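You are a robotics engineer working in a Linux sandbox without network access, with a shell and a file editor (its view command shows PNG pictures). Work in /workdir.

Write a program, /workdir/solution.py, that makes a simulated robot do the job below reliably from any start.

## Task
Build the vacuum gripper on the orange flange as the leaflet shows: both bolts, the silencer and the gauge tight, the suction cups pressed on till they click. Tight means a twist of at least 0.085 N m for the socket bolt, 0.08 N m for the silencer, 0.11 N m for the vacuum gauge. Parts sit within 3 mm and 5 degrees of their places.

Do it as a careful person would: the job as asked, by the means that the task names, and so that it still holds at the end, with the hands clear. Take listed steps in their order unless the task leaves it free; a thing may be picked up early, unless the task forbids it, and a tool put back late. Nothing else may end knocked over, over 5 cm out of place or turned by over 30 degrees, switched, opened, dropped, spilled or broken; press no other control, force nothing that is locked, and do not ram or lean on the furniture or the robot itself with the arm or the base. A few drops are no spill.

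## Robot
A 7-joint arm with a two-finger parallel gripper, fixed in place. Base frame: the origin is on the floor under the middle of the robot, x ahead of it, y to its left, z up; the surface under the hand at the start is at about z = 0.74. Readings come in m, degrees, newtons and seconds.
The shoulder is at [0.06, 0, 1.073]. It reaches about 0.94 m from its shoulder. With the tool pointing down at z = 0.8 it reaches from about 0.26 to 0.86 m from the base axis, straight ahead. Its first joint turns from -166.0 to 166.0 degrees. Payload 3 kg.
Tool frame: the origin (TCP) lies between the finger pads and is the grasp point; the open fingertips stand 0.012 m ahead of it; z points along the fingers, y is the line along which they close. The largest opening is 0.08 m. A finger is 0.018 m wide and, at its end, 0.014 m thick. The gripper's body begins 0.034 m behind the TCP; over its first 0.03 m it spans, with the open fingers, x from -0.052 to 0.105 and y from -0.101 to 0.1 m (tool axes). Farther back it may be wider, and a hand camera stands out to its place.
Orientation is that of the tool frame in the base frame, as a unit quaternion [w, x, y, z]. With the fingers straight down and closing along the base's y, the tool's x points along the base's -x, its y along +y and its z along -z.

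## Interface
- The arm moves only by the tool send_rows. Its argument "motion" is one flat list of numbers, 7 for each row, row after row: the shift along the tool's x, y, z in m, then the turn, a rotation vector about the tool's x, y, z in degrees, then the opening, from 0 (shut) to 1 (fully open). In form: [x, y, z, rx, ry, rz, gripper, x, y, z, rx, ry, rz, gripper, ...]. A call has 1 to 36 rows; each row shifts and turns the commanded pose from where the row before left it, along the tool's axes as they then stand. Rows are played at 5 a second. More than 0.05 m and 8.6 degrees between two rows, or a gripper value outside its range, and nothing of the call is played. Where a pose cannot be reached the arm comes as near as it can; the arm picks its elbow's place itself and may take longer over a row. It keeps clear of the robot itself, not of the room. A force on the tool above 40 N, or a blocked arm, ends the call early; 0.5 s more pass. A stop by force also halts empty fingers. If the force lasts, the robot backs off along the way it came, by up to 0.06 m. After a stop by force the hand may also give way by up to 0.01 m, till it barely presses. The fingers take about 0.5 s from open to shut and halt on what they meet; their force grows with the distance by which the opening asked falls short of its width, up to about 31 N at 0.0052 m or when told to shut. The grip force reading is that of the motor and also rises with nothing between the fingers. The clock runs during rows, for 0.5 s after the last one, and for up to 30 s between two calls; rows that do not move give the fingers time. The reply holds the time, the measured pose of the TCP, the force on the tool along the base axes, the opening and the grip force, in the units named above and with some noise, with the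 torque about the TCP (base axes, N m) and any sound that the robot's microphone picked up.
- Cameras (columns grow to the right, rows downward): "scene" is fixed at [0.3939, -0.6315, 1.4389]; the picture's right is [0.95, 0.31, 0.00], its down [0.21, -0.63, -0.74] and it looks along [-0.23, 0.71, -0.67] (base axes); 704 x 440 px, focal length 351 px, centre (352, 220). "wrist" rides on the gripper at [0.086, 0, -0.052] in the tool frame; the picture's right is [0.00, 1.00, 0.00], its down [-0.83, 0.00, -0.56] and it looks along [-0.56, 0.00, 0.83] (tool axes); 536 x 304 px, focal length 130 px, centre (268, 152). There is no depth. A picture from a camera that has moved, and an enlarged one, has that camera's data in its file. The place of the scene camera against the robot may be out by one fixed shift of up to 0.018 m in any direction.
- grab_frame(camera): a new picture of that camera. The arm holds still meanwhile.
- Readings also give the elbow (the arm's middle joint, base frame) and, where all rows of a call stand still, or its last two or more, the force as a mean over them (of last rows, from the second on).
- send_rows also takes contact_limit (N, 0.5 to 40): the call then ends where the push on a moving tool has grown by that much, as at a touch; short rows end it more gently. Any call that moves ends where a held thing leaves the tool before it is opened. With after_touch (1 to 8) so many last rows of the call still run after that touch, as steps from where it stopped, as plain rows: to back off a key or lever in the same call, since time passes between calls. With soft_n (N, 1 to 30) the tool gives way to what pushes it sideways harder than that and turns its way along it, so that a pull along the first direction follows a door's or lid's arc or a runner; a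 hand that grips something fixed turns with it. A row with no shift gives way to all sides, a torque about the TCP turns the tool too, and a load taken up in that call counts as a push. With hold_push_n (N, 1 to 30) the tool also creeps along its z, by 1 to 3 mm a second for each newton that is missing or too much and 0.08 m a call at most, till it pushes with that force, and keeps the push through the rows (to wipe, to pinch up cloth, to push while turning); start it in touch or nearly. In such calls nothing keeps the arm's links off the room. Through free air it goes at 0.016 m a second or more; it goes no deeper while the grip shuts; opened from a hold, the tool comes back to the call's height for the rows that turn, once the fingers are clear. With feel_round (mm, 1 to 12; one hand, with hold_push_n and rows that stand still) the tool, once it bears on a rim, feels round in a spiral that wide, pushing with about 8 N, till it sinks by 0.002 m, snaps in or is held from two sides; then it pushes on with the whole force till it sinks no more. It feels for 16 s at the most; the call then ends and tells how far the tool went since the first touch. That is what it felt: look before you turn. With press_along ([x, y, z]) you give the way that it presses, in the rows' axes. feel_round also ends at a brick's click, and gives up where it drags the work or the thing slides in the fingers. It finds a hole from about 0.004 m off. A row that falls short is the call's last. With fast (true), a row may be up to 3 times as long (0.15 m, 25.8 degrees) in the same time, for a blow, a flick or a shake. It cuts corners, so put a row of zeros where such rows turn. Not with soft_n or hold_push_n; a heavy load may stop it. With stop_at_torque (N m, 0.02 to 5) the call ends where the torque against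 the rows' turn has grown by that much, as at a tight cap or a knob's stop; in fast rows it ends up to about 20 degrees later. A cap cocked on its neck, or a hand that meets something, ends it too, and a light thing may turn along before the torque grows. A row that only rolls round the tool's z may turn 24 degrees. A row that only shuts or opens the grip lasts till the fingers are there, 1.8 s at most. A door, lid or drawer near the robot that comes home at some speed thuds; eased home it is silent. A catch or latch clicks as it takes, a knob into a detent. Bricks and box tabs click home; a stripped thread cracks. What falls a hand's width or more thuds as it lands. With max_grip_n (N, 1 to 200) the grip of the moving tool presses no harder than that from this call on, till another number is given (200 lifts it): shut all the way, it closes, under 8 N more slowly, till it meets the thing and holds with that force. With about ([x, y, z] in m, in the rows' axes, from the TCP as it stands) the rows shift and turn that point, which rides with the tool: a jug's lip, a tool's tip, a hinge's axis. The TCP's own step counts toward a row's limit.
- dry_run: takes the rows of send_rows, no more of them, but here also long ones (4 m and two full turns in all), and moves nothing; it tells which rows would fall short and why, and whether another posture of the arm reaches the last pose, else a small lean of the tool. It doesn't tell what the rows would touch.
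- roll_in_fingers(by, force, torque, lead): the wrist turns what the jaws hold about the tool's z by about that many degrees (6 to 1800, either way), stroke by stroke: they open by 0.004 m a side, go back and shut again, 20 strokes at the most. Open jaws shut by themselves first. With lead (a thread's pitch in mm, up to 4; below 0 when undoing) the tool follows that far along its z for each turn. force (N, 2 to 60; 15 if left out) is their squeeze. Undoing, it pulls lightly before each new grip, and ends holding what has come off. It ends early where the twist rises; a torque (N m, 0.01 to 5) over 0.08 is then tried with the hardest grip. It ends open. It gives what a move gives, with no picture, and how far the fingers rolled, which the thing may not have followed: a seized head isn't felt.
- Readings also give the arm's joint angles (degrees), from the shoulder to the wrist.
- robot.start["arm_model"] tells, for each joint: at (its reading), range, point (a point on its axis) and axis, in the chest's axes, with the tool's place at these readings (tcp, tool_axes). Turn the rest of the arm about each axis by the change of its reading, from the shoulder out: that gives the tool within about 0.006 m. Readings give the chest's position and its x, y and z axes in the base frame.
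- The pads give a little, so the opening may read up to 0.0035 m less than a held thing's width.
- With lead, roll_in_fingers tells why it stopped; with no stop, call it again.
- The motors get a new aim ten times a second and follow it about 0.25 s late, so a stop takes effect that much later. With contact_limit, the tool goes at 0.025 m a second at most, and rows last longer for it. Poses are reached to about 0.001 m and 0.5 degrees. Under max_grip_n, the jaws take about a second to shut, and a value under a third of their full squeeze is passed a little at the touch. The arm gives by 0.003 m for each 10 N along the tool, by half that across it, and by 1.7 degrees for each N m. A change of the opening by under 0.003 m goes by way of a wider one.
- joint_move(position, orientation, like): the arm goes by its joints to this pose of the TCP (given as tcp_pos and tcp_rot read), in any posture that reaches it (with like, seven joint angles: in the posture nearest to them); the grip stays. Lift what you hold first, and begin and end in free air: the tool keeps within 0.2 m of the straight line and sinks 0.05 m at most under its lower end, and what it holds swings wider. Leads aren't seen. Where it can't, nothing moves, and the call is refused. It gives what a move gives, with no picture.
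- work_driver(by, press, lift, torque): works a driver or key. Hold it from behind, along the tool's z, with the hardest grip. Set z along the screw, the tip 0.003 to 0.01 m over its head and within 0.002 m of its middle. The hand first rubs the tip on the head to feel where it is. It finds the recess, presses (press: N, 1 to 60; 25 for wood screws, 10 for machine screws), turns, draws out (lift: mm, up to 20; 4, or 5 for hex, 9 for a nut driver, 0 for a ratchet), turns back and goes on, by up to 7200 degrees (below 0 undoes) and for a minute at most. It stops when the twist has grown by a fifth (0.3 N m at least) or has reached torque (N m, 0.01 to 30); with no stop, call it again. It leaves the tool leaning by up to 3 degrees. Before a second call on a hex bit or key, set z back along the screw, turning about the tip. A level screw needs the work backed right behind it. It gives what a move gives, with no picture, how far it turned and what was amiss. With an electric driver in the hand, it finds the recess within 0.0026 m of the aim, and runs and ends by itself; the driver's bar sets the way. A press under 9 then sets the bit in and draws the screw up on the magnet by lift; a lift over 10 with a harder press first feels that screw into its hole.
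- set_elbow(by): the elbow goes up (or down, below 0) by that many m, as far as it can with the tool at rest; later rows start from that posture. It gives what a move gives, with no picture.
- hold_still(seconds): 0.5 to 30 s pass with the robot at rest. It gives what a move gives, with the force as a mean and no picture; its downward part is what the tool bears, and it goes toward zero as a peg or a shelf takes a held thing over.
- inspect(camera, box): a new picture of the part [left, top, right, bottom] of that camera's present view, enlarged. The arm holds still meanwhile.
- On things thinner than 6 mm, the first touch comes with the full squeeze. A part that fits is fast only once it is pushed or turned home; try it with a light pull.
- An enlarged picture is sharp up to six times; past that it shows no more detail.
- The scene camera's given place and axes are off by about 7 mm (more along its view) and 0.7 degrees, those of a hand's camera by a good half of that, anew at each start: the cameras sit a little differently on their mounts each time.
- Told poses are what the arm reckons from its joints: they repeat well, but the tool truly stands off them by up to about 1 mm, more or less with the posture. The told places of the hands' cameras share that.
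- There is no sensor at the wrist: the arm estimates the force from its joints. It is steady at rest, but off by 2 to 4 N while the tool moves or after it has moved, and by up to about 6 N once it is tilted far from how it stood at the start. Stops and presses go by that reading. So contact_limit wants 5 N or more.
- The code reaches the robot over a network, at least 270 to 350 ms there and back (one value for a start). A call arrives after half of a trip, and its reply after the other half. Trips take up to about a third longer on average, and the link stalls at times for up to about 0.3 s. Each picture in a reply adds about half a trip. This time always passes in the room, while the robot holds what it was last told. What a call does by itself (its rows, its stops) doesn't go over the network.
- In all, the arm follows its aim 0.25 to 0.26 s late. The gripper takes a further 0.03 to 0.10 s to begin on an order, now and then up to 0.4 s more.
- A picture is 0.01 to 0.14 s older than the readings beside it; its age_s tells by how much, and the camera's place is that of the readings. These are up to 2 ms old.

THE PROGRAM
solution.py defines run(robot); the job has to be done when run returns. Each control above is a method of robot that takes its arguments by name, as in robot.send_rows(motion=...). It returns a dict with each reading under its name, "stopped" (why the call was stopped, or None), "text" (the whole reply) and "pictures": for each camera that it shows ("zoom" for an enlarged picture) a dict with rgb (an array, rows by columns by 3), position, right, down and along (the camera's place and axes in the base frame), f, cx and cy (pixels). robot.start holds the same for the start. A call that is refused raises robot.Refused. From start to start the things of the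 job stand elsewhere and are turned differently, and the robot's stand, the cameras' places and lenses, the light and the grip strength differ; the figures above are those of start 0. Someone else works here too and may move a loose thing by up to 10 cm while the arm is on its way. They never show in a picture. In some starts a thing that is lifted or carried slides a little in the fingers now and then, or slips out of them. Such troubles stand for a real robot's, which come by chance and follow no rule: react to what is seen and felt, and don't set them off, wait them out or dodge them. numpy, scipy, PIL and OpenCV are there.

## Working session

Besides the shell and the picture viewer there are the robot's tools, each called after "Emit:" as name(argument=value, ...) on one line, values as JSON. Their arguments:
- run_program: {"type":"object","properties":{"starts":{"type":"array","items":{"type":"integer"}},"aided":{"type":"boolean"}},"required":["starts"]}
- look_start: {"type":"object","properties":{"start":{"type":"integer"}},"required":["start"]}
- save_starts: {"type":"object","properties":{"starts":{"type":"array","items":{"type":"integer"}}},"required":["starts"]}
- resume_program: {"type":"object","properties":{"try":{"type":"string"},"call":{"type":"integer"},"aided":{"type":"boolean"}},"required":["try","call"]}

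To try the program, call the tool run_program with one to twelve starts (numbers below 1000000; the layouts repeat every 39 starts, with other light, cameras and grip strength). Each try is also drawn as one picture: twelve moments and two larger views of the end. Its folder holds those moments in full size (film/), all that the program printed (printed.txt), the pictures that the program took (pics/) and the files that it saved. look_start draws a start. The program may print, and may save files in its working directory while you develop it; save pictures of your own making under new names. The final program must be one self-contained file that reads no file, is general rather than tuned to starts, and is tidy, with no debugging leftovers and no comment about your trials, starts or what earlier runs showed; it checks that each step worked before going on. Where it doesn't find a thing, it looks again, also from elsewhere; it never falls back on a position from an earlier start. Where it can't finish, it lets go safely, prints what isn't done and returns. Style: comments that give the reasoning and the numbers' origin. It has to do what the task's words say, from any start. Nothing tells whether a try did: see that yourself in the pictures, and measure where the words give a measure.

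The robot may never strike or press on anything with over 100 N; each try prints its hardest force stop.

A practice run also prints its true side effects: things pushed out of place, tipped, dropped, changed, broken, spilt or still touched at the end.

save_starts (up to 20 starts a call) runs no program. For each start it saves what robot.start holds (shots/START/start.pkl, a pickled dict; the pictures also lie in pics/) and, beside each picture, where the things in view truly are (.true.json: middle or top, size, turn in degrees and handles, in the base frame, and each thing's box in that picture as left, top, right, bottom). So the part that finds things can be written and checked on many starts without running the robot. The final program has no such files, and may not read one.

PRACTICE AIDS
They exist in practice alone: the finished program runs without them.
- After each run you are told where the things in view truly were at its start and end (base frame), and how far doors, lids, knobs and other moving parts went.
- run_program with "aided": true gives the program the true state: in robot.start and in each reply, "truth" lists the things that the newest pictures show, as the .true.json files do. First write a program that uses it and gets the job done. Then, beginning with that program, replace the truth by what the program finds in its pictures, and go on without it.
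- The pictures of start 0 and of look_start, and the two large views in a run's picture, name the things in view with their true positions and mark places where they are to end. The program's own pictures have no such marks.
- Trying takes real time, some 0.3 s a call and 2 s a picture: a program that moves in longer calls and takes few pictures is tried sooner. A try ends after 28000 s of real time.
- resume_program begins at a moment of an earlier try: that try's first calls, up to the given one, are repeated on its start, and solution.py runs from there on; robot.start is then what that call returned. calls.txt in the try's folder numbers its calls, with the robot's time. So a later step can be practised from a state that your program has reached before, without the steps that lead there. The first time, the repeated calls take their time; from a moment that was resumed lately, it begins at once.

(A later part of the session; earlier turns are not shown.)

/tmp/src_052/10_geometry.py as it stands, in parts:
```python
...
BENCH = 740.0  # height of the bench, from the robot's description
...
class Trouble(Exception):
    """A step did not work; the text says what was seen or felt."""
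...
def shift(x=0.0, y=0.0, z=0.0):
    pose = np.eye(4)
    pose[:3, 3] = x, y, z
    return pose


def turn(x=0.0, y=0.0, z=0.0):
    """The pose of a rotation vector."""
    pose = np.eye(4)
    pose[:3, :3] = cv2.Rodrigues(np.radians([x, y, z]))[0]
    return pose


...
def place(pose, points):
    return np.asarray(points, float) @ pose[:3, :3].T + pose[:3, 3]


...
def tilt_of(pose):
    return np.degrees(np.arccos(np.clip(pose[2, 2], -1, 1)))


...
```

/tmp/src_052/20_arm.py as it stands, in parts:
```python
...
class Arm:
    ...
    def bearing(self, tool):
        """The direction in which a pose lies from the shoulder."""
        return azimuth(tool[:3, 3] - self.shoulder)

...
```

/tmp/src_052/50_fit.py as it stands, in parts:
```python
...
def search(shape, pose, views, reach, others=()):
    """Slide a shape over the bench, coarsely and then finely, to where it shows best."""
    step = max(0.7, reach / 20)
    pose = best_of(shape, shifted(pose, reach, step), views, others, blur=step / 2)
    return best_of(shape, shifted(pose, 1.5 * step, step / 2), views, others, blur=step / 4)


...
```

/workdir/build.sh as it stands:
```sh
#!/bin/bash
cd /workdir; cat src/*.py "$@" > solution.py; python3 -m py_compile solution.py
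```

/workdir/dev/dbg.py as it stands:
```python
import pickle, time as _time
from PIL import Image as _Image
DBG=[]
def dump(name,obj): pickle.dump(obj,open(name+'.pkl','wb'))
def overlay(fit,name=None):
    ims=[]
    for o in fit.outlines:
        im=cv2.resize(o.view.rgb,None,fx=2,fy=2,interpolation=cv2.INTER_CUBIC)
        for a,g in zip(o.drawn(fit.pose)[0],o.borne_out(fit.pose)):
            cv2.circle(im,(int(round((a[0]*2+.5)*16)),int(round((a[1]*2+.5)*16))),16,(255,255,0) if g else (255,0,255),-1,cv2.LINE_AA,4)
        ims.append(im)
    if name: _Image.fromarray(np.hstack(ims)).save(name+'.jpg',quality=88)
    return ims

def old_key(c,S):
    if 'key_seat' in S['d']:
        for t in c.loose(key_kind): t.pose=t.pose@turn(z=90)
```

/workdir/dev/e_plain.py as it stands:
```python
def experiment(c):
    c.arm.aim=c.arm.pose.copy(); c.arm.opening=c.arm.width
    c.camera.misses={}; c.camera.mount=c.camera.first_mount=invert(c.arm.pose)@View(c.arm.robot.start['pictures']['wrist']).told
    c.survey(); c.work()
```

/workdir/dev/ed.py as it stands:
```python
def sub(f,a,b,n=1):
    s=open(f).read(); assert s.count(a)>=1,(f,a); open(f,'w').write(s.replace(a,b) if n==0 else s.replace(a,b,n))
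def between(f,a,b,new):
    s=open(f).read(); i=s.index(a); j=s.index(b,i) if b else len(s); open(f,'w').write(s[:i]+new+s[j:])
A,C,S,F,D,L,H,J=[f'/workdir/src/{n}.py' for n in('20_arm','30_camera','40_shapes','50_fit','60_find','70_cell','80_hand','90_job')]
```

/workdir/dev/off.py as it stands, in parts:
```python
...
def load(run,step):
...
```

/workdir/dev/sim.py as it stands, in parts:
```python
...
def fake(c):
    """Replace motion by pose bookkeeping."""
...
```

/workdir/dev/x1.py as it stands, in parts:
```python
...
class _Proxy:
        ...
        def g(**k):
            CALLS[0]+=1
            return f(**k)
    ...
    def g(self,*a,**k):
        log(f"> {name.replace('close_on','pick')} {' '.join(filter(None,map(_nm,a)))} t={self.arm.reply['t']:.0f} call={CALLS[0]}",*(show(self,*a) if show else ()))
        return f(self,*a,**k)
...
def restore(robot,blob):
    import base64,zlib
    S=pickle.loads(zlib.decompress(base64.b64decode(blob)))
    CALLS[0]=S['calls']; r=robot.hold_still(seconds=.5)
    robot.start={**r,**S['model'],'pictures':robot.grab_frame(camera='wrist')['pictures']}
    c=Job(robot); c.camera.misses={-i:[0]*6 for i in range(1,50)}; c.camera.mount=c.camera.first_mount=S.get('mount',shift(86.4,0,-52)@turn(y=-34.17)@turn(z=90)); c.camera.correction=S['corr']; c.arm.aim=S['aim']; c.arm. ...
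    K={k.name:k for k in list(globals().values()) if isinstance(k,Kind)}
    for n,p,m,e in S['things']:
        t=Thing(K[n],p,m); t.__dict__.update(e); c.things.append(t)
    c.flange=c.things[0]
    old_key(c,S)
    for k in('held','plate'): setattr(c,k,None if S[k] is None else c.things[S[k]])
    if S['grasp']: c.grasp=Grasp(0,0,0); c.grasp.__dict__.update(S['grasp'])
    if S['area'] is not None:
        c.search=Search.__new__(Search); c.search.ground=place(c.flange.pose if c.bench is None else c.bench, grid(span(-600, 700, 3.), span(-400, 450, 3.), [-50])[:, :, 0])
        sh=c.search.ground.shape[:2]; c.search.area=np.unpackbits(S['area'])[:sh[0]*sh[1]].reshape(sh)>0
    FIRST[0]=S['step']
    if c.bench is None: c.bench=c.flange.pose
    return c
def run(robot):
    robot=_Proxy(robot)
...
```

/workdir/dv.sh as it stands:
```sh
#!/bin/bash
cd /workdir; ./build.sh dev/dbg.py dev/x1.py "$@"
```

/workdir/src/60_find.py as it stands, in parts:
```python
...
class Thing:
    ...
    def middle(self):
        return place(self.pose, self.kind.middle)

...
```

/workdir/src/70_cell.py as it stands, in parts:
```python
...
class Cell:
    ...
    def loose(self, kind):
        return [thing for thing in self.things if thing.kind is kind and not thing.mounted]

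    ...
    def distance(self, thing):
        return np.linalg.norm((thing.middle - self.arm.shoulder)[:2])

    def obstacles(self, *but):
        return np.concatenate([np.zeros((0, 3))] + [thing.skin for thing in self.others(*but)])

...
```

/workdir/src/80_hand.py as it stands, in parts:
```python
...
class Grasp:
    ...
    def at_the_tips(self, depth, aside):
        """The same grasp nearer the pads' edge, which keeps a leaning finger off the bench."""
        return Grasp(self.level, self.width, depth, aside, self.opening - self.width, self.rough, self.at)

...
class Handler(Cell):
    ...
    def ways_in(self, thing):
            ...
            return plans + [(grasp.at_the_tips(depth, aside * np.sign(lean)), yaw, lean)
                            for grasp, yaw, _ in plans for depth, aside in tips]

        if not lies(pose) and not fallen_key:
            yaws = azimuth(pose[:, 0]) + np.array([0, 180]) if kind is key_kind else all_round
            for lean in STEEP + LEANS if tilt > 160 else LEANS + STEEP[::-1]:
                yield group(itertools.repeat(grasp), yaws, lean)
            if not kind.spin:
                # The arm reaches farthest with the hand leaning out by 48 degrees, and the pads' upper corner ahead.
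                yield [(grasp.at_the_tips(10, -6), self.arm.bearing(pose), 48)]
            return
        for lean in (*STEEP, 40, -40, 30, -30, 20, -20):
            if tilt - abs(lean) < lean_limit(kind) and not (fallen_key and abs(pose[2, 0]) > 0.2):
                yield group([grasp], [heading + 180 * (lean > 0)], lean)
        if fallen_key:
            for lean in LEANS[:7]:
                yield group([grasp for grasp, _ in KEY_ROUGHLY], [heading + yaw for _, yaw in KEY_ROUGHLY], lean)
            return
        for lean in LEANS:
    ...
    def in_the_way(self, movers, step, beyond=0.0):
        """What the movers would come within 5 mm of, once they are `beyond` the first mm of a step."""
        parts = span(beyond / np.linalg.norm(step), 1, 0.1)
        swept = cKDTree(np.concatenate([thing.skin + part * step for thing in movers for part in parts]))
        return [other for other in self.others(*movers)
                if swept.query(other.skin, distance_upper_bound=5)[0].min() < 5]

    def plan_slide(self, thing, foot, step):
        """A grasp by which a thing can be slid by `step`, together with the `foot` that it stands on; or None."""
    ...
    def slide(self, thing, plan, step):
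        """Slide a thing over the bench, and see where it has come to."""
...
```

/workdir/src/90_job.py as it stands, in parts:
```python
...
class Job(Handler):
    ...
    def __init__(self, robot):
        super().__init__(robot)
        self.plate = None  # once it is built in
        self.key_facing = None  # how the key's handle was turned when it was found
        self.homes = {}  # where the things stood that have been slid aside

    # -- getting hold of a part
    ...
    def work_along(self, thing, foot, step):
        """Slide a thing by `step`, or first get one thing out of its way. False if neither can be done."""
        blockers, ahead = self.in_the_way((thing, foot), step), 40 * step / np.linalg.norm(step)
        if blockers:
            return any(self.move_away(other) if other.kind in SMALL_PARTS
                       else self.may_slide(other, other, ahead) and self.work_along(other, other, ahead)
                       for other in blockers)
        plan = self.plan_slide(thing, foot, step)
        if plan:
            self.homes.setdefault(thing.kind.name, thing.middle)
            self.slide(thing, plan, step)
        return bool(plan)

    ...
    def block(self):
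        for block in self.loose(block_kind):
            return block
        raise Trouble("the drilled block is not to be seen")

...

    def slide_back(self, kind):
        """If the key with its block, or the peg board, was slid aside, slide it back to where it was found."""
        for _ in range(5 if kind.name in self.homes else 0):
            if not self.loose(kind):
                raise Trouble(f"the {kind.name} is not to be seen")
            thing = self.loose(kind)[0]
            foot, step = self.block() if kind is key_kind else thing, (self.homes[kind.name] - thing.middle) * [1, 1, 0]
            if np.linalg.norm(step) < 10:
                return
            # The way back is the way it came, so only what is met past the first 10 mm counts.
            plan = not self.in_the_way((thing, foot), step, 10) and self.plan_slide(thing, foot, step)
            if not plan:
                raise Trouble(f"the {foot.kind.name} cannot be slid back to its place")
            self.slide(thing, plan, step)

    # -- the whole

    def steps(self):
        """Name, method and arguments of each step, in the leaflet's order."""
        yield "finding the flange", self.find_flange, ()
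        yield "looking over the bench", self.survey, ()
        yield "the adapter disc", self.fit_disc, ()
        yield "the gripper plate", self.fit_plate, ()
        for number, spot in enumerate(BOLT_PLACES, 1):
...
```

```bash
cd /workdir && cat > /tmp/e.py <<'P'
exec(open('/workdir/dev/ed.py').read())
sub(H,'''                # The arm reaches farthest with the hand leaning out by 48 degrees, and the pads' upper corner ahead.
                yield [(grasp.at_the_tips(10, -6), self.arm.bearing(pose), 48)]
''','''                # The arm reaches farthest leaning out by 45 to 48 degrees, with the part at the pads' very end.
                yield [(grasp.at_the_tips(10, aside), self.arm.bearing(pose), lean)
                       for aside in (6.5, 0, -6) for lean in (45, 48)]
''')
sub(J,'''        self.homes = {}  # where the things stood that have been slid aside
''','''        self.trails = {}  # for each kind that has been slid aside, where each slide began
''')
sub(J,"self.homes.setdefault(thing.kind.name, thing.middle)","self.trails.setdefault(thing.kind.name, []).append(thing.middle)")
between(J,'    def slide_back(self, kind):','    # -- the whole','''    def slide_back(self, kind):
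        """Slide the key with its block, or the peg board, back the way it came, which also undoes its swing."""
        trail = self.trails.get(kind.name, [])
        for _ in range(2 * len(trail) + 4):
            if not trail:
                return
            if not self.loose(kind):
                raise Trouble(f"the {kind.name} is not to be seen")
            thing = self.loose(kind)[0]
            foot, step = self.block() if kind is key_kind else thing, (trail[-1] - thing.middle) * [1, 1, 0]
            if np.linalg.norm(step) < 10:
                trail.pop()
                continue
            # It has passed the fixed things before, and the loose ones that stand within the first 10 mm.
            clear = all(other.mounted for other in self.in_the_way((thing, foot), step, 10))
            plan = clear and self.plan_slide(thing, foot, step)
            if not plan:
                break
            self.slide(thing, plan, step)
        raise Trouble(f"the {foot.kind.name} cannot be slid back to its place")

''')
sub('/workdir/dev/x1.py',"    if c.bench is None: c.bench=c.flange.pose\n","    if c.bench is None: c.bench=c.flange.pose\n    if 'homes' in S['d']: c.trails={k:[v] for k,v in S['d']['homes'].items()}\n")
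P
python3 /tmp/e.py; grep -n homes src/*.py; cat > /tmp/x.py <<'P'
_e0=experiment
def experiment(c):
    c.trails={'hex key':[np.array([759,482,793.]),np.array([698,441,793.])]}; _e0(c)
P
./dv.sh dev/blob160.py dev/e_plain.py /tmp/x.py
```

```text
(no output)
```

Emit:
resume_program(try="runs/053_start160", call=659)

```text
start 160: the program ran to its end; ended at 1794 s after 153 calls; force stops 0; side effects: none; picture: runs/055_start160/film.png
truly, at the start (base frame, m): adapter disc middle [0.455, 0.428, 0.747], turned 157.0 degrees; gripper plate middle [0.285, 0.752, 0.764], turned 119.0 degrees; ejector cartridge middle [0.462, 0.598, 0.758], turned 83.0 degrees; silencer middle [0.591, 0.506, 0.753], turned 27.0 degrees; vacuum gauge middle [0.386, 0.625, 0.753], turned 18.0 degrees; suction cup middle [0.55, 0.608, 0.753], turned -124.0 degrees; suction cup middle [0.813, 0.327, 0.753], turned -172.0 degrees; suction cup middle [0.617, 0.561, 0.753], turned 128.0 degrees; suction cup middle [0.555, 0.266, 0.753], turned 91.0 degrees; peg board middle [0.612, 0.35, 0.747], turned -45.0 degrees
truly, at the end (base frame, m): gripper plate middle [0.509, 0.531, 0.827], turned -45.0 degrees; silencer middle [0.509, 0.531, 0.837], turned -16.0 degrees; vacuum gauge middle [0.541, 0.499, 0.85], turned 36.0 degrees; suction cup middle [0.539, 0.461, 0.857], turned 177.0 degrees; suction cup middle [0.44, 0.56, 0.857], turned 134.0 degrees; suction cup middle [0.479, 0.6, 0.857], turned 44.0 degrees; suction cup middle [0.578, 0.501, 0.857], turned 63.0 degrees; hex key middle [0.761, 0.481, 0.793], turned -28.0 degrees; leaflet middle [0.762, 0.694, 0.873], turned -43.0 degrees; gauge stand middle [0.474, 0.672, 0.745], turned -45.0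 degrees; drilled block middle [0.72, 0.512, 0.751], turned -35.0 degrees; peg board middle [0.612, 0.35, 0.747], turned -45.0 degrees
The gripper is built.
```

```bash
cd /workdir && grep -v "^ o\|^     " runs/055_start160/log.txt | cut -c1-150 | head -40; ./dv.sh dev/blob165.py dev/e_plain.py
```

```text
> survey t=1574
==== 15 suction cup 4 t=1591 call=662 [41. 39. 11. 70. -8. 72.  8.]
> pick suction cup t=1591 call=662 [895. 318. 753.] tilt 180 yaw 21 lean 48 depth 10
  home_in [ 0.07 -0.45  0.12] 2.6s
> put_down  t=1617 call=672
  t=1630.0 send_rows {'contact_limit': 10} 
> let_go  t=1630 call=676
> survey t=1634
> pick suction cup t=1652 call=698 [712. 143. 753.] tilt 79 yaw 275 lean 56 depth 7
  home_in [-0.1   0.55  0.09] 5.4s
> bring gripper plate t=1678 call=710
  home_in [-0.29 -0.02  0.17] 5.9s
  t=1697.7 send_rows {'contact_limit': 28} 
> let_go  t=1698 call=721
  height suction cup 40.33 want 40.3
==== 16 putting the block back t=1703 call=726 [ 33.  23.  21. 122. -28.  14.  21.]
> slide hex key t=1703 call=726 [ 0. 26.  0.]
> pick hex key t=1703 call=726 [698. 415. 793.] tilt 2 yaw 242 lean 0 depth 0 ROUGH
  home_in [-0.3  -0.45 -0.58] 2.7s
> let_go  t=1718 call=735
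> survey t=1722
> slide hex key t=1738 call=757 [62. 42.  0.]
> pick hex key t=1738 call=757 [697. 440. 793.] tilt 5 yaw 243 lean -20 depth 0 ROUGH
  home_in [ 0.21  0.36 -0.39] 5.3s
> let_go  t=1763 call=768
> survey t=1769
==== 17 putting the peg board back t=1786 call=792 [ 36.  40.  19.  70. -13.  72.  10.]
END t= 1793.9
```

Emit:
resume_program(try="runs/053_start165", call=355)

```text
start 165: the program ran to its end; ended at 1385 s after 269 calls; force stops 0; side effects: none; picture: runs/056_start165/film.png
truly, at the start (base frame, m): adapter disc middle [0.495, 0.552, 0.747], turned 103.0 degrees; gripper plate middle [0.573, 0.72, 0.764], turned -95.0 degrees; ejector cartridge middle [0.656, 0.472, 0.758], turned -104.0 degrees; socket bolt middle [0.668, 0.527, 0.756], turned 179.0 degrees; socket bolt middle [0.594, 0.18, 0.756], turned 33.0 degrees; silencer middle [0.466, 0.255, 0.753], turned -164.0 degrees; vacuum gauge middle [0.422, 0.528, 0.753], turned 141.0 degrees; suction cup middle [0.472, 0.404, 0.753], turned -88.0 degrees; suction cup middle [0.712, 0.389, 0.753], turned 83.0 degrees; suction cup middle [0.695, 0.465, 0.753], turned -178.0 degrees; suction cup middle [0.757, 0.327, 0.753], turned 132.0 degrees; hex key middle [0.624, 0.291, 0.793], turned -107.0 degrees; peg board middle [0.53, 0.315, 0.747], turned -90.0 degrees; drilled block middle [0.638, 0.339, 0.751], turned -107.0 degrees
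truly, at the end (base frame, m): gripper plate middle [0.585, 0.515, 0.827], turned -90.0 degrees; socket bolt middle [0.585, 0.496, 0.801], turned 41.0 degrees; socket bolt middle [0.585, 0.534, 0.801], turned -131.0 degrees; silencer middle [0.585, 0.515, 0.837], turned -156.0 degrees; vacuum gauge middle [0.585, 0.47, 0.85], turned 59.0 degrees; suction cup middle [0.557, 0.445, 0.857], turned -71.0 degrees; suction cup middle [0.614, 0.584, 0.857], turned -133.0 degrees; suction cup middle [0.613, 0.444, 0.857], turned 150.0 degrees; suction cup middle [0.558, 0.585, 0.857], turned -173.0 degrees; gauge stand middle [0.66, 0.64, 0.745], turned -90.0 degrees; hex key middle [0.623, 0.291, 0.793], turned -107.0 degrees; drilled block middle [0.637, 0.339, 0.751], turned -107.0 degrees; peg board middle [0.53, 0.315, 0.747], turned -90.0 degrees; leaflet middle [0.9, 0.614, 0.873], turned -107.0 degrees
The gripper is built.
```

```bash
cd /workdir && rm -rf /tmp/src_056 && cp -r src /tmp/src_056 && cat > dev/mc.py <<'P'
exec(open('/workdir/dev/sim.py').read().split("if __name__")[0])
import random,os
seed=int(sys.argv[1]); random.seed(seed)
runs=[os.path.basename(d) for d in sorted(glob.glob('/workdir/runs/04[01]_*')+glob.glob('/workdir/runs/05[01]_*')) if os.path.exists(d+'/state15.pkl')]
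cases=[(disc_kind,2),(plate_kind,3),(bolt_kind,4),(bolt_kind,5),(cartridge_kind,9),(silencer_kind,10),(gauge_kind,11),(cup_kind,12),(cup_kind,14),(cup_kind,15)]
def case(n):
    random.seed(n)
    run=random.choice(runs); kind,step=random.choice(cases); c=load(run,step); c.trails={}
    if c.held or not c.loose(kind): return None
    t=random.choice(c.loose(kind)); pts=c.obstacles(t); tree=cKDTree(pts[pts[:,2]<BENCH+(60 if kind is plate_kind else 45)][:,:2])
    for _ in range(50):
        a=random.uniform(0,360); r=random.uniform(40,100); rest=random.choice(kind.rests)
        xy=t.middle[:2]+r*np.array([np.cos(np.radians(a)),np.sin(np.radians(a))])
        pose=shift(*xy,BENCH)@turn(z=random.uniform(0,360))@rest
        sk=place(pose,kind.skin); g=np.linalg.norm(c.search.ground[...,:2]-xy,axis=-1)
        if tree.query(sk[:,:2])[0].min()>10 and c.search.area.flat[g.argmin()]: break
    else: return None
    t.pose=pose
    return run,kind,step,c,t,rest,xy,tree.query(sk[:,:2])[0].min()
if __name__=='__main__':
  for n in (range(seed,seed+100000) if len(sys.argv)<3 else map(int,sys.argv[2:])):
    r=case(n)
    if not r: continue
    run,kind,step,c,t,rest,xy,gp=r; d0=c.distance(t)
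    trail=fake(c); t0=time.time(); S=list(c.steps())
    try:
        for name,f,given in S[step:{4:6,12:16,14:16}.get(step,step+1)]: f(*given)
    except Trouble as e: trail.append(f'FAIL {e}')
    except Exception as e: trail.append(f'FAIL CRASH {e!r}')
    print(n,run,step,kind.name,f'{tilt_of(rest):.0f}',xy.round(),f'out {d0:.0f} gap {gp:.0f}:',' '.join(trail),f'{time.time()-t0:.0f}s',flush=True)
P
(OMP_NUM_THREADS=1 nohup nice -n 19 python3 dev/mc.py 0 > /tmp/mc0.txt 2>&1 &) ; ./dv.sh; sleep 45; cat /tmp/mc0.txt
```

```text
0 050_start1136 11 vacuum gauge 180 [ 86. 804.] out 805 gap 15: gaug^180/10 >180 gaug^180/56 >90 gaug^90/56 12s
1 040_start118 15 suction cup 67 [787. 212.] out 757 gap 48: cup^67/50 3s
```

Emit:
run_program(starts=[166,167,168,169,170,171,172,173,174,175,176,177])

```text
start 166: the program ran to its end; ended at 1194 s after 544 calls; force stops 0; side effects: none; picture: runs/057_start166/film.png
truly, at the start (base frame, m): adapter disc middle [0.379, 0.305, 0.747], turned -81.0 degrees; gripper plate middle [0.259, 0.584, 0.764], turned -59.0 degrees; ejector cartridge middle [0.34, 0.448, 0.758], turned -10.0 degrees; socket bolt middle [0.487, 0.58, 0.756], turned -150.0 degrees; silencer middle [0.629, 0.179, 0.753], turned 38.0 degrees; vacuum gauge middle [0.587, 0.491, 0.753], turned 40.0 degrees; suction cup middle [0.695, 0.343, 0.753], turned -177.0 degrees; suction cup middle [0.396, 0.407, 0.753], turned -35.0 degrees; suction cup middle [0.632, 0.437, 0.753], turned -74.0 degrees; suction cup middle [0.503, 0.195, 0.753], turned -164.0 degrees; peg board middle [0.541, 0.279, 0.747], turned -45.0 degrees; hex key middle [0.62, 0.355, 0.793], turned -45.0 degrees; drilled block middle [0.585, 0.39, 0.751],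 turned -45.0 degrees
truly, at the end (base frame, m): gripper plate middle [0.438, 0.459, 0.827], turned -45.0 degrees; socket bolt middle [0.452, 0.446, 0.801], turned -148.0 degrees; socket bolt middle [0.425, 0.473, 0.801], turned 31.0 degrees; silencer middle [0.438, 0.459, 0.837], turned 57.0 degrees; vacuum gauge middle [0.47, 0.427, 0.85], turned 77.0 degrees; suction cup middle [0.409, 0.529, 0.857], turned 94.0 degrees; suction cup middle [0.507, 0.429, 0.857], turned -36.0 degrees; suction cup middle [0.467, 0.39, 0.857], turned -31.0 degrees; suction cup middle [0.369, 0.49, 0.857], turned -132.0 degrees; gauge stand middle [0.403, 0.601, 0.745], turned -45.0 degrees; drilled block middle [0.584, 0.389, 0.751], turned -46.0 degrees; peg board middle [0.541, 0.279, 0.747], turned -45.0 degrees; leaflet middle [0.674, 0.674, 0.873], turned -58.0 degrees
The gripper is built.

start 167: the program ran to its end; ended at 1160 s after 521 calls; force stops 0; side effects: none; picture: runs/057_start167/film.png
truly, at the start (base frame, m): adapter disc middle [0.504, 0.359, 0.747], turned -52.0 degrees; gripper plate middle [0.354, 0.525, 0.764], turned -41.0 degrees; ejector cartridge middle [0.605, 0.364, 0.758], turned 53.0 degrees; socket bolt middle [0.865, 0.328, 0.756], turned -99.0 degrees; silencer middle [0.566, 0.488, 0.753], turned -16.0 degrees; vacuum gauge middle [0.415, 0.407, 0.753], turned -51.0 degrees; suction cup middle [0.479, 0.28, 0.753], turned -22.0 degrees; suction cup middle [0.515, 0.242, 0.753], turned -145.0 degrees; suction cup middle [0.83, 0.178, 0.753], turned -79.0 degrees; suction cup middle [0.724, 0.446, 0.753], turned 38.0 degrees; peg board middle [0.647, 0.244, 0.747], turned -45.0 degrees; hex key middle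 [0.765, 0.269, 0.793], turned -47.0 degrees; drilled block middle [0.731, 0.306, 0.751], turned -47.0 degrees
truly, at the end (base frame, m): gripper plate middle [0.545, 0.424, 0.827], turned -45.0 degrees; socket bolt middle [0.531, 0.438, 0.801], turned -5.0 degrees; socket bolt middle [0.558, 0.411, 0.801], turned 50.0 degrees; silencer middle [0.545, 0.424, 0.837], turned 164.0 degrees; vacuum gauge middle [0.576, 0.392, 0.85], turned 10.0 degrees; suction cup middle [0.574, 0.355, 0.857], turned -17.0 degrees; suction cup middle [0.515, 0.494, 0.857], turned -124.0 degrees; suction cup middle [0.475, 0.454, 0.857], turned -56.0 degrees; suction cup middle [0.614, 0.394, 0.857], turned -69.0 degrees; gauge stand middle [0.509, 0.566, 0.745], turned -45.0 degrees; peg board middle [0.647, 0.244, 0.747], turned -45.0 degrees; drilled block middle [0.73, 0.306, 0.751], turned -47.0 degrees; leaflet middle [0.805, 0.626, 0.873], turned -47.0 degrees
The gripper is built.

start 168: the program ran to its end; ended at 1150 s after 486 calls; force stops 0; side effects: none; picture: runs/057_start168/film.png
truly, at the start (base frame, m): adapter disc middle [0.243, 0.427, 0.747], turned -65.0 degrees; gripper plate middle [0.213, 0.58, 0.764], turned 43.0 degrees; ejector cartridge middle [0.476, 0.208, 0.758], turned 119.0 degrees; silencer middle [0.414, 0.385, 0.753], turned -121.0 degrees; vacuum gauge middle [0.345, 0.559, 0.753], turned -127.0 degrees; suction cup middle [0.583, 0.519, 0.753], turned 109.0 degrees; suction cup middle [0.487, 0.603, 0.753], turned -80.0 degrees; suction cup middle [0.432, 0.291, 0.753], turned 57.0 degrees; suction cup middle [0.666, 0.194, 0.753], turned -147.0 degrees
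truly, at the end (base frame, m): gripper plate middle [0.439, 0.459, 0.827], turned -45.0 degrees; socket bolt middle [0.425, 0.473, 0.801], turned -76.0 degrees; socket bolt middle [0.452, 0.446, 0.801], turned 27.0 degrees; silencer middle [0.439, 0.459, 0.837], turned -74.0 degrees; vacuum gauge middle [0.47, 0.428, 0.85], turned 10.0 degrees; suction cup middle [0.508, 0.429, 0.857], turned 65.0 degrees; suction cup middle [0.409, 0.529, 0.857], turned -75.0 degrees; suction cup middle [0.468, 0.39, 0.857], turned 69.0 degrees; suction cup middle [0.369, 0.49, 0.857], turned -101.0 degrees; gauge stand middle [0.403, 0.601, 0.745], turned -45.0 degrees; drilled block middle [0.627, 0.4, 0.751], turned -25.0 degrees; hex key middle [0.673, 0.38, 0.793], turned -24.0 degrees; peg board middle [0.541, 0.279, 0.747], turned -45.0 degrees; leaflet middle [0.606, 0.731, 0.873], turned -38.0 degrees
The gripper is built.

start 169: the program ran to its end; ended at 1392 s after 640 calls; force stops 0; side effects: none; picture: runs/057_start169/film.png
truly, at the start (base frame, m): adapter disc middle [0.274, 0.527, 0.747], turned 150.0 degrees; gripper plate middle [0.291, 0.705, 0.764], turned 36.0 degrees; ejector cartridge middle [0.479, 0.314, 0.758], turned -56.0 degrees; socket bolt middle [0.343, 0.446, 0.756], turned -28.0 degrees; socket bolt middle [0.388, 0.459, 0.756], turned -111.0 degrees; silencer middle [0.632, 0.511, 0.753], turned 37.0 degrees; vacuum gauge middle [0.561, 0.621, 0.753], turned 134.0 degrees; suction cup middle [0.49, 0.612, 0.753], turned 154.0 degrees; suction cup middle [0.389, 0.558, 0.753], turned 79.0 degrees; suction cup middle [0.569, 0.52, 0.753], turned -6.0 degrees; suction cup middle [0.783, 0.367, 0.753], turned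 161.0 degrees
truly, at the end (base frame, m): gripper plate middle [0.474, 0.495, 0.827], turned -45.0 degrees; socket bolt middle [0.46, 0.508, 0.801], turned 177.0 degrees; socket bolt middle [0.487, 0.482, 0.801], turned -82.0 degrees; silencer middle [0.474, 0.495, 0.837], turned 50.0 degrees; vacuum gauge middle [0.505, 0.463, 0.85], turned 133.0 degrees; suction cup middle [0.543, 0.464, 0.857], turned 89.0 degrees; suction cup middle [0.503, 0.425, 0.857], turned 31.0 degrees; suction cup middle [0.405, 0.525, 0.857], turned -176.0 degrees; suction cup middle [0.444, 0.564, 0.857], turned 13.0 degrees; gauge stand middle [0.438, 0.636, 0.745], turned -45.0 degrees; hex key middle [0.664, 0.376, 0.793], turned -38.0 degrees; drilled block middle [0.625, 0.408, 0.751], turned -38.0 degrees; peg board middle [0.576, 0.315, 0.747], turned -45.0 degrees; leaflet middle [0.76, 0.655, 0.873], turned -53.0 degrees
suction cup 1: the suction cup has been moved
The gripper is built.

start 170: the program ran to its end; ended at 1157 s after 532 calls; force stops 0; side effects: none; picture: runs/057_start170/film.png
truly, at the start (base frame, m): adapter disc middle [0.446, 0.421, 0.747], turned -98.0 degrees; gripper plate middle [0.302, 0.574, 0.764], turned -10.0 degrees; ejector cartridge middle [0.665, 0.162, 0.758], turned 46.0 degrees; socket bolt middle [0.443, 0.583, 0.756], turned -54.0 degrees; socket bolt middle [0.555, 0.267, 0.756], turned 95.0 degrees; silencer middle [0.52, 0.346, 0.753], turned -76.0 degrees; vacuum gauge middle [0.721, 0.429, 0.753], turned -82.0 degrees; suction cup middle [0.5, 0.477, 0.753], turned 116.0 degrees; suction cup middle [0.661, 0.469, 0.753], turned -135.0 degrees; suction cup middle [0.821, 0.342, 0.753],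 turned -87.0 degrees; suction cup middle [0.682, 0.423, 0.753], turned -33.0 degrees; gauge stand middle [0.544, 0.53, 0.745], turned -45.0 degrees
truly, at the end (base frame, m): gripper plate middle [0.58, 0.389, 0.827], turned -45.0 degrees; socket bolt middle [0.566, 0.402, 0.801], turned 153.0 degrees; socket bolt middle [0.593, 0.376, 0.801], turned 107.0 degrees; silencer middle [0.58, 0.389, 0.837], turned -70.0 degrees; vacuum gauge middle [0.612, 0.357, 0.85], turned -22.0 degrees; suction cup middle [0.609, 0.32, 0.857], turned 28.0 degrees; suction cup middle [0.649, 0.359, 0.857], turned 27.0 degrees; suction cup middle [0.55, 0.458, 0.857], turned -85.0 degrees; suction cup middle [0.51, 0.419, 0.857], turned 146.0 degrees; gauge stand middle [0.544, 0.53, 0.745], turned -45.0 degrees; peg board middle [0.682, 0.209, 0.747], turned -45.0 degrees; drilled block middle [0.752, 0.263, 0.751], turned -33.0 degrees; leaflet middle [0.784, 0.624, 0.873], turned -53.0 degrees; hex key middle [0.794, 0.235, 0.793], turned -34.0 degrees
suction cup 4: the arm did not get where it was sent (stopped in row 26: the held thing left the tool; the commanded pose is now the measured one)
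The gripper is built.

start 171: the program ran to its end; ended at 1361 s after 680 calls; force stops 0; side effects: none; picture: runs/057_start171/film.png
truly, at the start (base frame, m): adapter disc middle [0.118, 0.689, 0.747], turned -69.0 degrees; gripper plate middle [0.207, 0.847, 0.764], turned -139.0 degrees; ejector cartridge middle [0.447, 0.499, 0.758], turned -1.0 degrees; silencer middle [0.439, 0.246, 0.753], turned 70.0 degrees; vacuum gauge middle [0.533, 0.555, 0.753], turned -32.0 degrees; suction cup middle [0.285, 0.483, 0.753], turned 163.0 degrees; suction cup middle [0.577, 0.507, 0.753], turned -46.0 degrees; suction cup middle [0.523, 0.211, 0.753], turned 68.0 degrees; suction cup middle [0.37, 0.44, 0.761], turned 123.0 degrees
truly, at the end (base frame, m): gripper plate middle [0.332, 0.566, 0.827], turned -45.0 degrees; socket bolt middle [0.346, 0.552, 0.801], turned 64.0 degrees; socket bolt middle [0.319, 0.579, 0.801], turned -22.0 degrees; silencer middle [0.332, 0.566, 0.837], turned 97.0 degrees; vacuum gauge middle [0.364, 0.534, 0.85], turned -4.0 degrees; suction cup middle [0.362, 0.497, 0.857], turned 159.0 degrees; suction cup middle [0.303, 0.635, 0.857], turned -35.0 degrees; suction cup middle [0.263, 0.596, 0.857], turned 109.0 degrees; suction cup middle [0.402, 0.536, 0.857], turned -157.0 degrees; gauge stand middle [0.297, 0.707, 0.745], turned -45.0 degrees; peg board middle [0.441, 0.394, 0.747], turned -46.0 degrees; drilled block middle [0.522, 0.437, 0.751], turned -65.0 degrees; hex key middle [0.543, 0.389, 0.793], turned -64.0 degrees; leaflet middle [0.609, 0.758, 0.873], turned -48.0 degrees
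the vacuum gauge: the vacuum gauge has been moved
The gripper is built.

start 172: the program ran to its end; ended at 1119 s after 485 calls; force stops 0; side effects: none; picture: runs/057_start172/film.png
truly, at the start (base frame, m): adapter disc middle [0.384, 0.406, 0.747], turned 174.0 degrees; gripper plate middle [0.226, 0.697, 0.764], turned 130.0 degrees; ejector cartridge middle [0.46, 0.257, 0.758], turned -36.0 degrees; socket bolt middle [0.53, 0.573, 0.756], turned 37.0 degrees; silencer middle [0.666, 0.39, 0.753], turned 6.0 degrees; vacuum gauge middle [0.47, 0.561, 0.753], turned -116.0 degrees; suction cup middle [0.541, 0.525, 0.753], turned 149.0 degrees; suction cup middle [0.723, 0.341, 0.753], turned -87.0 degrees; suction cup middle [0.443, 0.611, 0.753], turned 41.0 degrees; suction cup middle [0.297, 0.45, 0.753], turned 84.0 degrees
truly, at the end (base frame, m): gripper plate middle [0.403, 0.495, 0.827], turned -45.0 degrees; socket bolt middle [0.416, 0.482, 0.801], turned 36.0 degrees; socket bolt middle [0.39, 0.508, 0.801], turned 165.0 degrees; silencer middle [0.403, 0.495, 0.837], turned 33.0 degrees; vacuum gauge middle [0.435, 0.463, 0.85], turned 151.0 degrees; suction cup middle [0.473, 0.465, 0.857], turned 113.0 degrees; suction cup middle [0.334, 0.525, 0.857], turned -49.0 degrees; suction cup middle [0.374, 0.564, 0.857], turned -52.0 degrees; suction cup middle [0.433, 0.426, 0.857], turned 117.0 degrees; gauge stand middle [0.368, 0.636, 0.745], turned -45.0 degrees; drilled block middle [0.542, 0.387, 0.751], turned -50.0 degrees; peg board middle [0.506, 0.315, 0.747], turned -45.0 degrees; leaflet middle [0.632, 0.691, 0.873], turned -50.0 degrees
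The gripper is built.

start 173: the program ran to its end; ended at 1331 s after 635 calls; force stops 0; side effects: none; picture: runs/057_start173/film.png
truly, at the start (base frame, m): adapter disc middle [0.285, 0.632, 0.747], turned 131.0 degrees; gripper plate middle [0.241, 0.477, 0.764], turned 98.0 degrees; ejector cartridge middle [0.426, 0.633, 0.758], turned -145.0 degrees; socket bolt middle [0.493, 0.524, 0.756], turned -43.0 degrees; socket bolt middle [0.321, 0.369, 0.756], turned -85.0 degrees; silencer middle [0.511, 0.487, 0.753], turned -75.0 degrees; vacuum gauge middle [0.38, 0.648, 0.753], turned 116.0 degrees; suction cup middle [0.338, 0.332, 0.753], turned 44.0 degrees; suction cup middle [0.409, 0.194, 0.753], turned 179.0 degrees; suction cup middle [0.471, 0.484, 0.753], turned 135.0 degrees; suction cup middle [0.598, 0.435, 0.753], turned 5.0 degrees; hex key middle [0.604, 0.278, 0.793], turned -45.0 degrees; peg board middle [0.506, 0.244, 0.747], turned -45.0 degrees; drilled block middle [0.569, 0.313, 0.751], turned -45.0 degrees
truly, at the end (base frame, m): gripper plate middle [0.403, 0.424, 0.827], turned -45.0 degrees; socket bolt middle [0.39, 0.438, 0.801], turned 155.0 degrees; socket bolt middle [0.416, 0.411, 0.801], turned 141.0 degrees; silencer middle [0.403, 0.424, 0.837], turned 13.0 degrees; vacuum gauge middle [0.435, 0.392, 0.85], turned 132.0 degrees; suction cup middle [0.433, 0.355, 0.857], turned 63.0 degrees; suction cup middle [0.373, 0.494, 0.857], turned -145.0 degrees; suction cup middle [0.334, 0.454, 0.857], turned 5.0 degrees; suction cup middle [0.472, 0.395, 0.857], turned -39.0 degrees; gauge stand middle [0.368, 0.566, 0.745], turned -45.0 degrees; peg board middle [0.506, 0.244, 0.747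], turned -45.0 degrees; hex key middle [0.605, 0.277, 0.793], turned -45.0 degrees; drilled block middle [0.569, 0.312, 0.751], turned -45.0 degrees; leaflet middle [0.619, 0.66, 0.873], turned -48.0 degrees
suction cup 4: the arm did not get where it was sent (stopped in row 7: the held thing left the tool; the commanded pose is now the measured one)
The gripper is built.

start 174: the program ran to its end; ended at 1485 s after 644 calls; force stops 0; side effects: none; picture: runs/057_start174/film.png
truly, at the start (base frame, m): adapter disc middle [0.425, 0.477, 0.747], turned 81.0 degrees; gripper plate middle [0.403, 0.73, 0.764], turned 142.0 degrees; ejector cartridge middle [0.82, 0.245, 0.758], turned -146.0 degrees; socket bolt middle [0.745, 0.443, 0.756], turned -167.0 degrees; socket bolt middle [0.838, 0.398, 0.756], turned -114.0 degrees; silencer middle [0.8, 0.454, 0.753], turned 84.0 degrees; vacuum gauge middle [0.468, 0.353, 0.753], turned 143.0 degrees; suction cup middle [0.769, 0.151, 0.753], turned -15.0 degrees; suction cup middle [0.522, 0.324, 0.753], turned -99.0 degrees; suction cup middle [0.655, 0.513, 0.753], turned 50.0 degrees; suction cup middle [0.604, 0.239, 0.753], turned 102.0 degrees; gauge stand middle [0.544, 0.601, 0.745], turned -45.0 degrees
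truly, at the end (base frame, m): gripper plate middle [0.58, 0.46, 0.827], turned -45.0 degrees; silencer middle [0.58, 0.46, 0.837], turned -93.0 degrees; vacuum gauge middle [0.612, 0.428, 0.85], turned 172.0 degrees; suction cup middle [0.511, 0.49, 0.857], turned 23.0 degrees; suction cup middle [0.649, 0.43, 0.857], turned -138.0 degrees; suction cup middle [0.551, 0.529, 0.857], turned 17.0 degrees; suction cup middle [0.609, 0.39, 0.857], turned 118.0 degrees; hex key middle [0.769, 0.325, 0.793], turned -53.0 degrees; gauge stand middle [0.544, 0.601, 0.745], turned -45.0 degrees; leaflet middle [0.765, 0.724, 0.873], turned -51.0 degrees; drilled block middle [0.74, 0.365, 0.751], turned -53.0 degrees; peg board middle [0.682, 0.279, 0.747], turned -45.0 degrees
The gripper is built.

start 175: the program ran to its end; ended at 1073 s after 471 calls; force stops 0; side effects: none; picture: runs/057_start175/film.png
truly, at the start (base frame, m): adapter disc middle [0.562, 0.228, 0.747], turned 62.0 degrees; gripper plate middle [0.388, 0.564, 0.764], turned 157.0 degrees; ejector cartridge middle [0.496, 0.321, 0.758], turned 14.0 degrees; socket bolt middle [0.506, 0.633, 0.756], turned 88.0 degrees; socket bolt middle [0.813, 0.224, 0.756], turned 143.0 degrees; silencer middle [0.658, 0.128, 0.753], turned -99.0 degrees; vacuum gauge middle [0.761, 0.37, 0.753], turned 148.0 degrees; suction cup middle [0.671, 0.417, 0.753], turned 61.0 degrees; suction cup middle [0.633, 0.477, 0.753], turned -116.0 degrees; suction cup middle [0.692, 0.051, 0.753], turned 44.0 degrees; suction cup middle [0.435, 0.325, 0.753], turned 75.0 degrees
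truly, at the end (base frame, m): gripper plate middle [0.58, 0.389, 0.827], turned -45.0 degrees; socket bolt middle [0.566, 0.402, 0.801], turned -70.0 degrees; socket bolt middle [0.593, 0.375, 0.801], turned -66.0 degrees; silencer middle [0.58, 0.389, 0.837], turned -72.0 degrees; vacuum gauge middle [0.612, 0.357, 0.85], turned -160.0 degrees; suction cup middle [0.649, 0.359, 0.857], turned -118.0 degrees; suction cup middle [0.61, 0.32, 0.857], turned 89.0 degrees; suction cup middle [0.511, 0.418, 0.857], turned 89.0 degrees; suction cup middle [0.55, 0.458, 0.857], turned 84.0 degrees; gauge stand middle [0.544, 0.53, 0.745], turned -45.0 degrees; leaflet middle [0.716, 0.647, 0.873], turned -40.0 degrees; drilled block middle [0.734, 0.288, 0.751], turned -39.0 degrees; hex key middle [0.776, 0.254, 0.793], turned -39.0 degrees; peg board middle [0.682, 0.209, 0.747], turned -45.0 degrees
The gripper is built.

start 176: the program ran to its end; ended at 1238 s after 557 calls; force stops 0; side effects: none; picture: runs/057_start176/film.png
truly, at the start (base frame, m): adapter disc middle [0.388, 0.414, 0.747], turned 177.0 degrees; gripper plate middle [0.267, 0.703, 0.764], turned 81.0 degrees; ejector cartridge middle [0.341, 0.574, 0.758], turned -138.0 degrees; socket bolt middle [0.443, 0.318, 0.756], turned 64.0 degrees; socket bolt middle [0.53, 0.562, 0.756], turned -123.0 degrees; silencer middle [0.704, 0.43, 0.753], turned 128.0 degrees; vacuum gauge middle [0.492, 0.661, 0.753], turned -154.0 degrees; suction cup middle [0.505, 0.234, 0.753], turned 13.0 degrees; suction cup middle [0.749, 0.313, 0.753], turned 101.0 degrees; suction cup middle [0.461, 0.295, 0.753], turned 78.0 degrees; suction cup middle [0.633, 0.208, 0.753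], turned 114.0 degrees; peg board middle [0.54, 0.327, 0.747], turned -35.0 degrees; hex key middle [0.624, 0.404, 0.793], turned -44.0 degrees; drilled block middle [0.588, 0.439, 0.751], turned -44.0 degrees
truly, at the end (base frame, m): gripper plate middle [0.438, 0.53, 0.827], turned -45.0 degrees; socket bolt middle [0.425, 0.544, 0.801], turned -93.0 degrees; socket bolt middle [0.452, 0.517, 0.801], turned 113.0 degrees; silencer middle [0.438, 0.53, 0.837], turned 134.0 degrees; vacuum gauge middle [0.47, 0.498, 0.85], turned -131.0 degrees; suction cup middle [0.507, 0.5, 0.857], turned 90.0 degrees; suction cup middle [0.409, 0.6, 0.857], turned 141.0 degrees; suction cup middle [0.369, 0.56, 0.857], turned -46.0 degrees; suction cup middle [0.468, 0.461, 0.857], turned 149.0 degrees; gauge stand middle [0.403, 0.672, 0.745], turned -45.0 degrees; drilled block middle [0.587, 0.438, 0.751], turned -45.0 degrees; peg board middle [0.54, 0.327, 0.747], turned -35.0 degrees; leaflet middle [0.686, 0.697, 0.873], turned -38.0 degrees
the silencer: the silencer has been moved
The gripper is built.

start 177: the program ran to its end; ended at 1138 s after 540 calls; force stops 0; side effects: none; picture: runs/057_start177/film.png
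truly, at the start (base frame, m): adapter disc middle [0.566, 0.121, 0.747], turned -128.0 degrees; gripper plate middle [0.731, 0.291, 0.764], turned -64.0 degrees; ejector cartridge middle [0.849, 0.09, 0.758], turned 29.0 degrees; silencer middle [0.592, -0.008, 0.753], turned 116.0 degrees; vacuum gauge middle [0.551, 0.294, 0.753], turned 113.0 degrees; suction cup middle [0.666, 0.143, 0.753], turned -43.0 degrees; suction cup middle [0.563, -0.175, 0.753], turned -125.0 degrees; suction cup middle [0.514, -0.011, 0.753], turned 94.0 degrees; suction cup middle [0.557, -0.261, 0.753], turned -6.0 degrees
truly, at the end (base frame, m): gripper plate middle [0.685, 0.014, 0.827], turned -90.0 degrees; socket bolt middle [0.685, -0.004, 0.801], turned 43.0 degrees; socket bolt middle [0.685, 0.034, 0.801], turned 161.0 degrees; silencer middle [0.685, 0.014, 0.837], turned 142.0 degrees; vacuum gauge middle [0.685, -0.031, 0.85], turned 81.0 degrees; suction cup middle [0.713, 0.084, 0.857], turned -136.0 degrees; suction cup middle [0.713, -0.056, 0.857], turned -151.0 degrees; suction cup middle [0.657, -0.056, 0.857], turned 95.0 degrees; suction cup middle [0.657, 0.084, 0.857], turned 38.0 degrees; gauge stand middle [0.76, 0.14, 0.745], turned -90.0 degrees; hex key middle [0.745, -0.228, 0.793], turned -85.0 degrees; drilled block middle [0.742, -0.179, 0.751], turned -86.0 degrees; peg board middle [0.63, -0.185, 0.747], turned -90.0 degrees; leaflet middle [0.992, 0.051, 0.873], turned -89.0 degrees
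The gripper is built.
```

```bash
cd /workdir; pgrep -af dev/mc.py; wc -l /tmp/mc0.txt; grep -c FAIL /tmp/mc0.txt; grep FAIL /tmp/mc0.txt | head -50; wc -l src/*.py
```

```text
108 /tmp/mc0.txt
4
4 041_start126 9 ejector cartridge 0 [649. 568.] out 818 gap 13: FAIL the hand cannot get at the ejector cartridge 45s
35 051_start143 10 silencer 90 [662. 573.] out 831 gap 67: FAIL the hand cannot get at the silencer 41s
51 041_start126 14 suction cup 79 [715. 487.] out 816 gap 32: cup/10 FAIL the hand cannot get at the suction cup 37s
62 051_start144 4 socket bolt 180 [682. 602.] out 865 gap 17: bolt FAIL the hand cannot get at the socket bolt 18s
   110 src/10_geometry.py
   179 src/20_arm.py
    88 src/30_camera.py
   174 src/40_shapes.py
   199 src/50_fit.py
   332 src/60_find.py
   231 src/70_cell.py
   462 src/80_hand.py
   498 src/90_job.py
  2273 total
```

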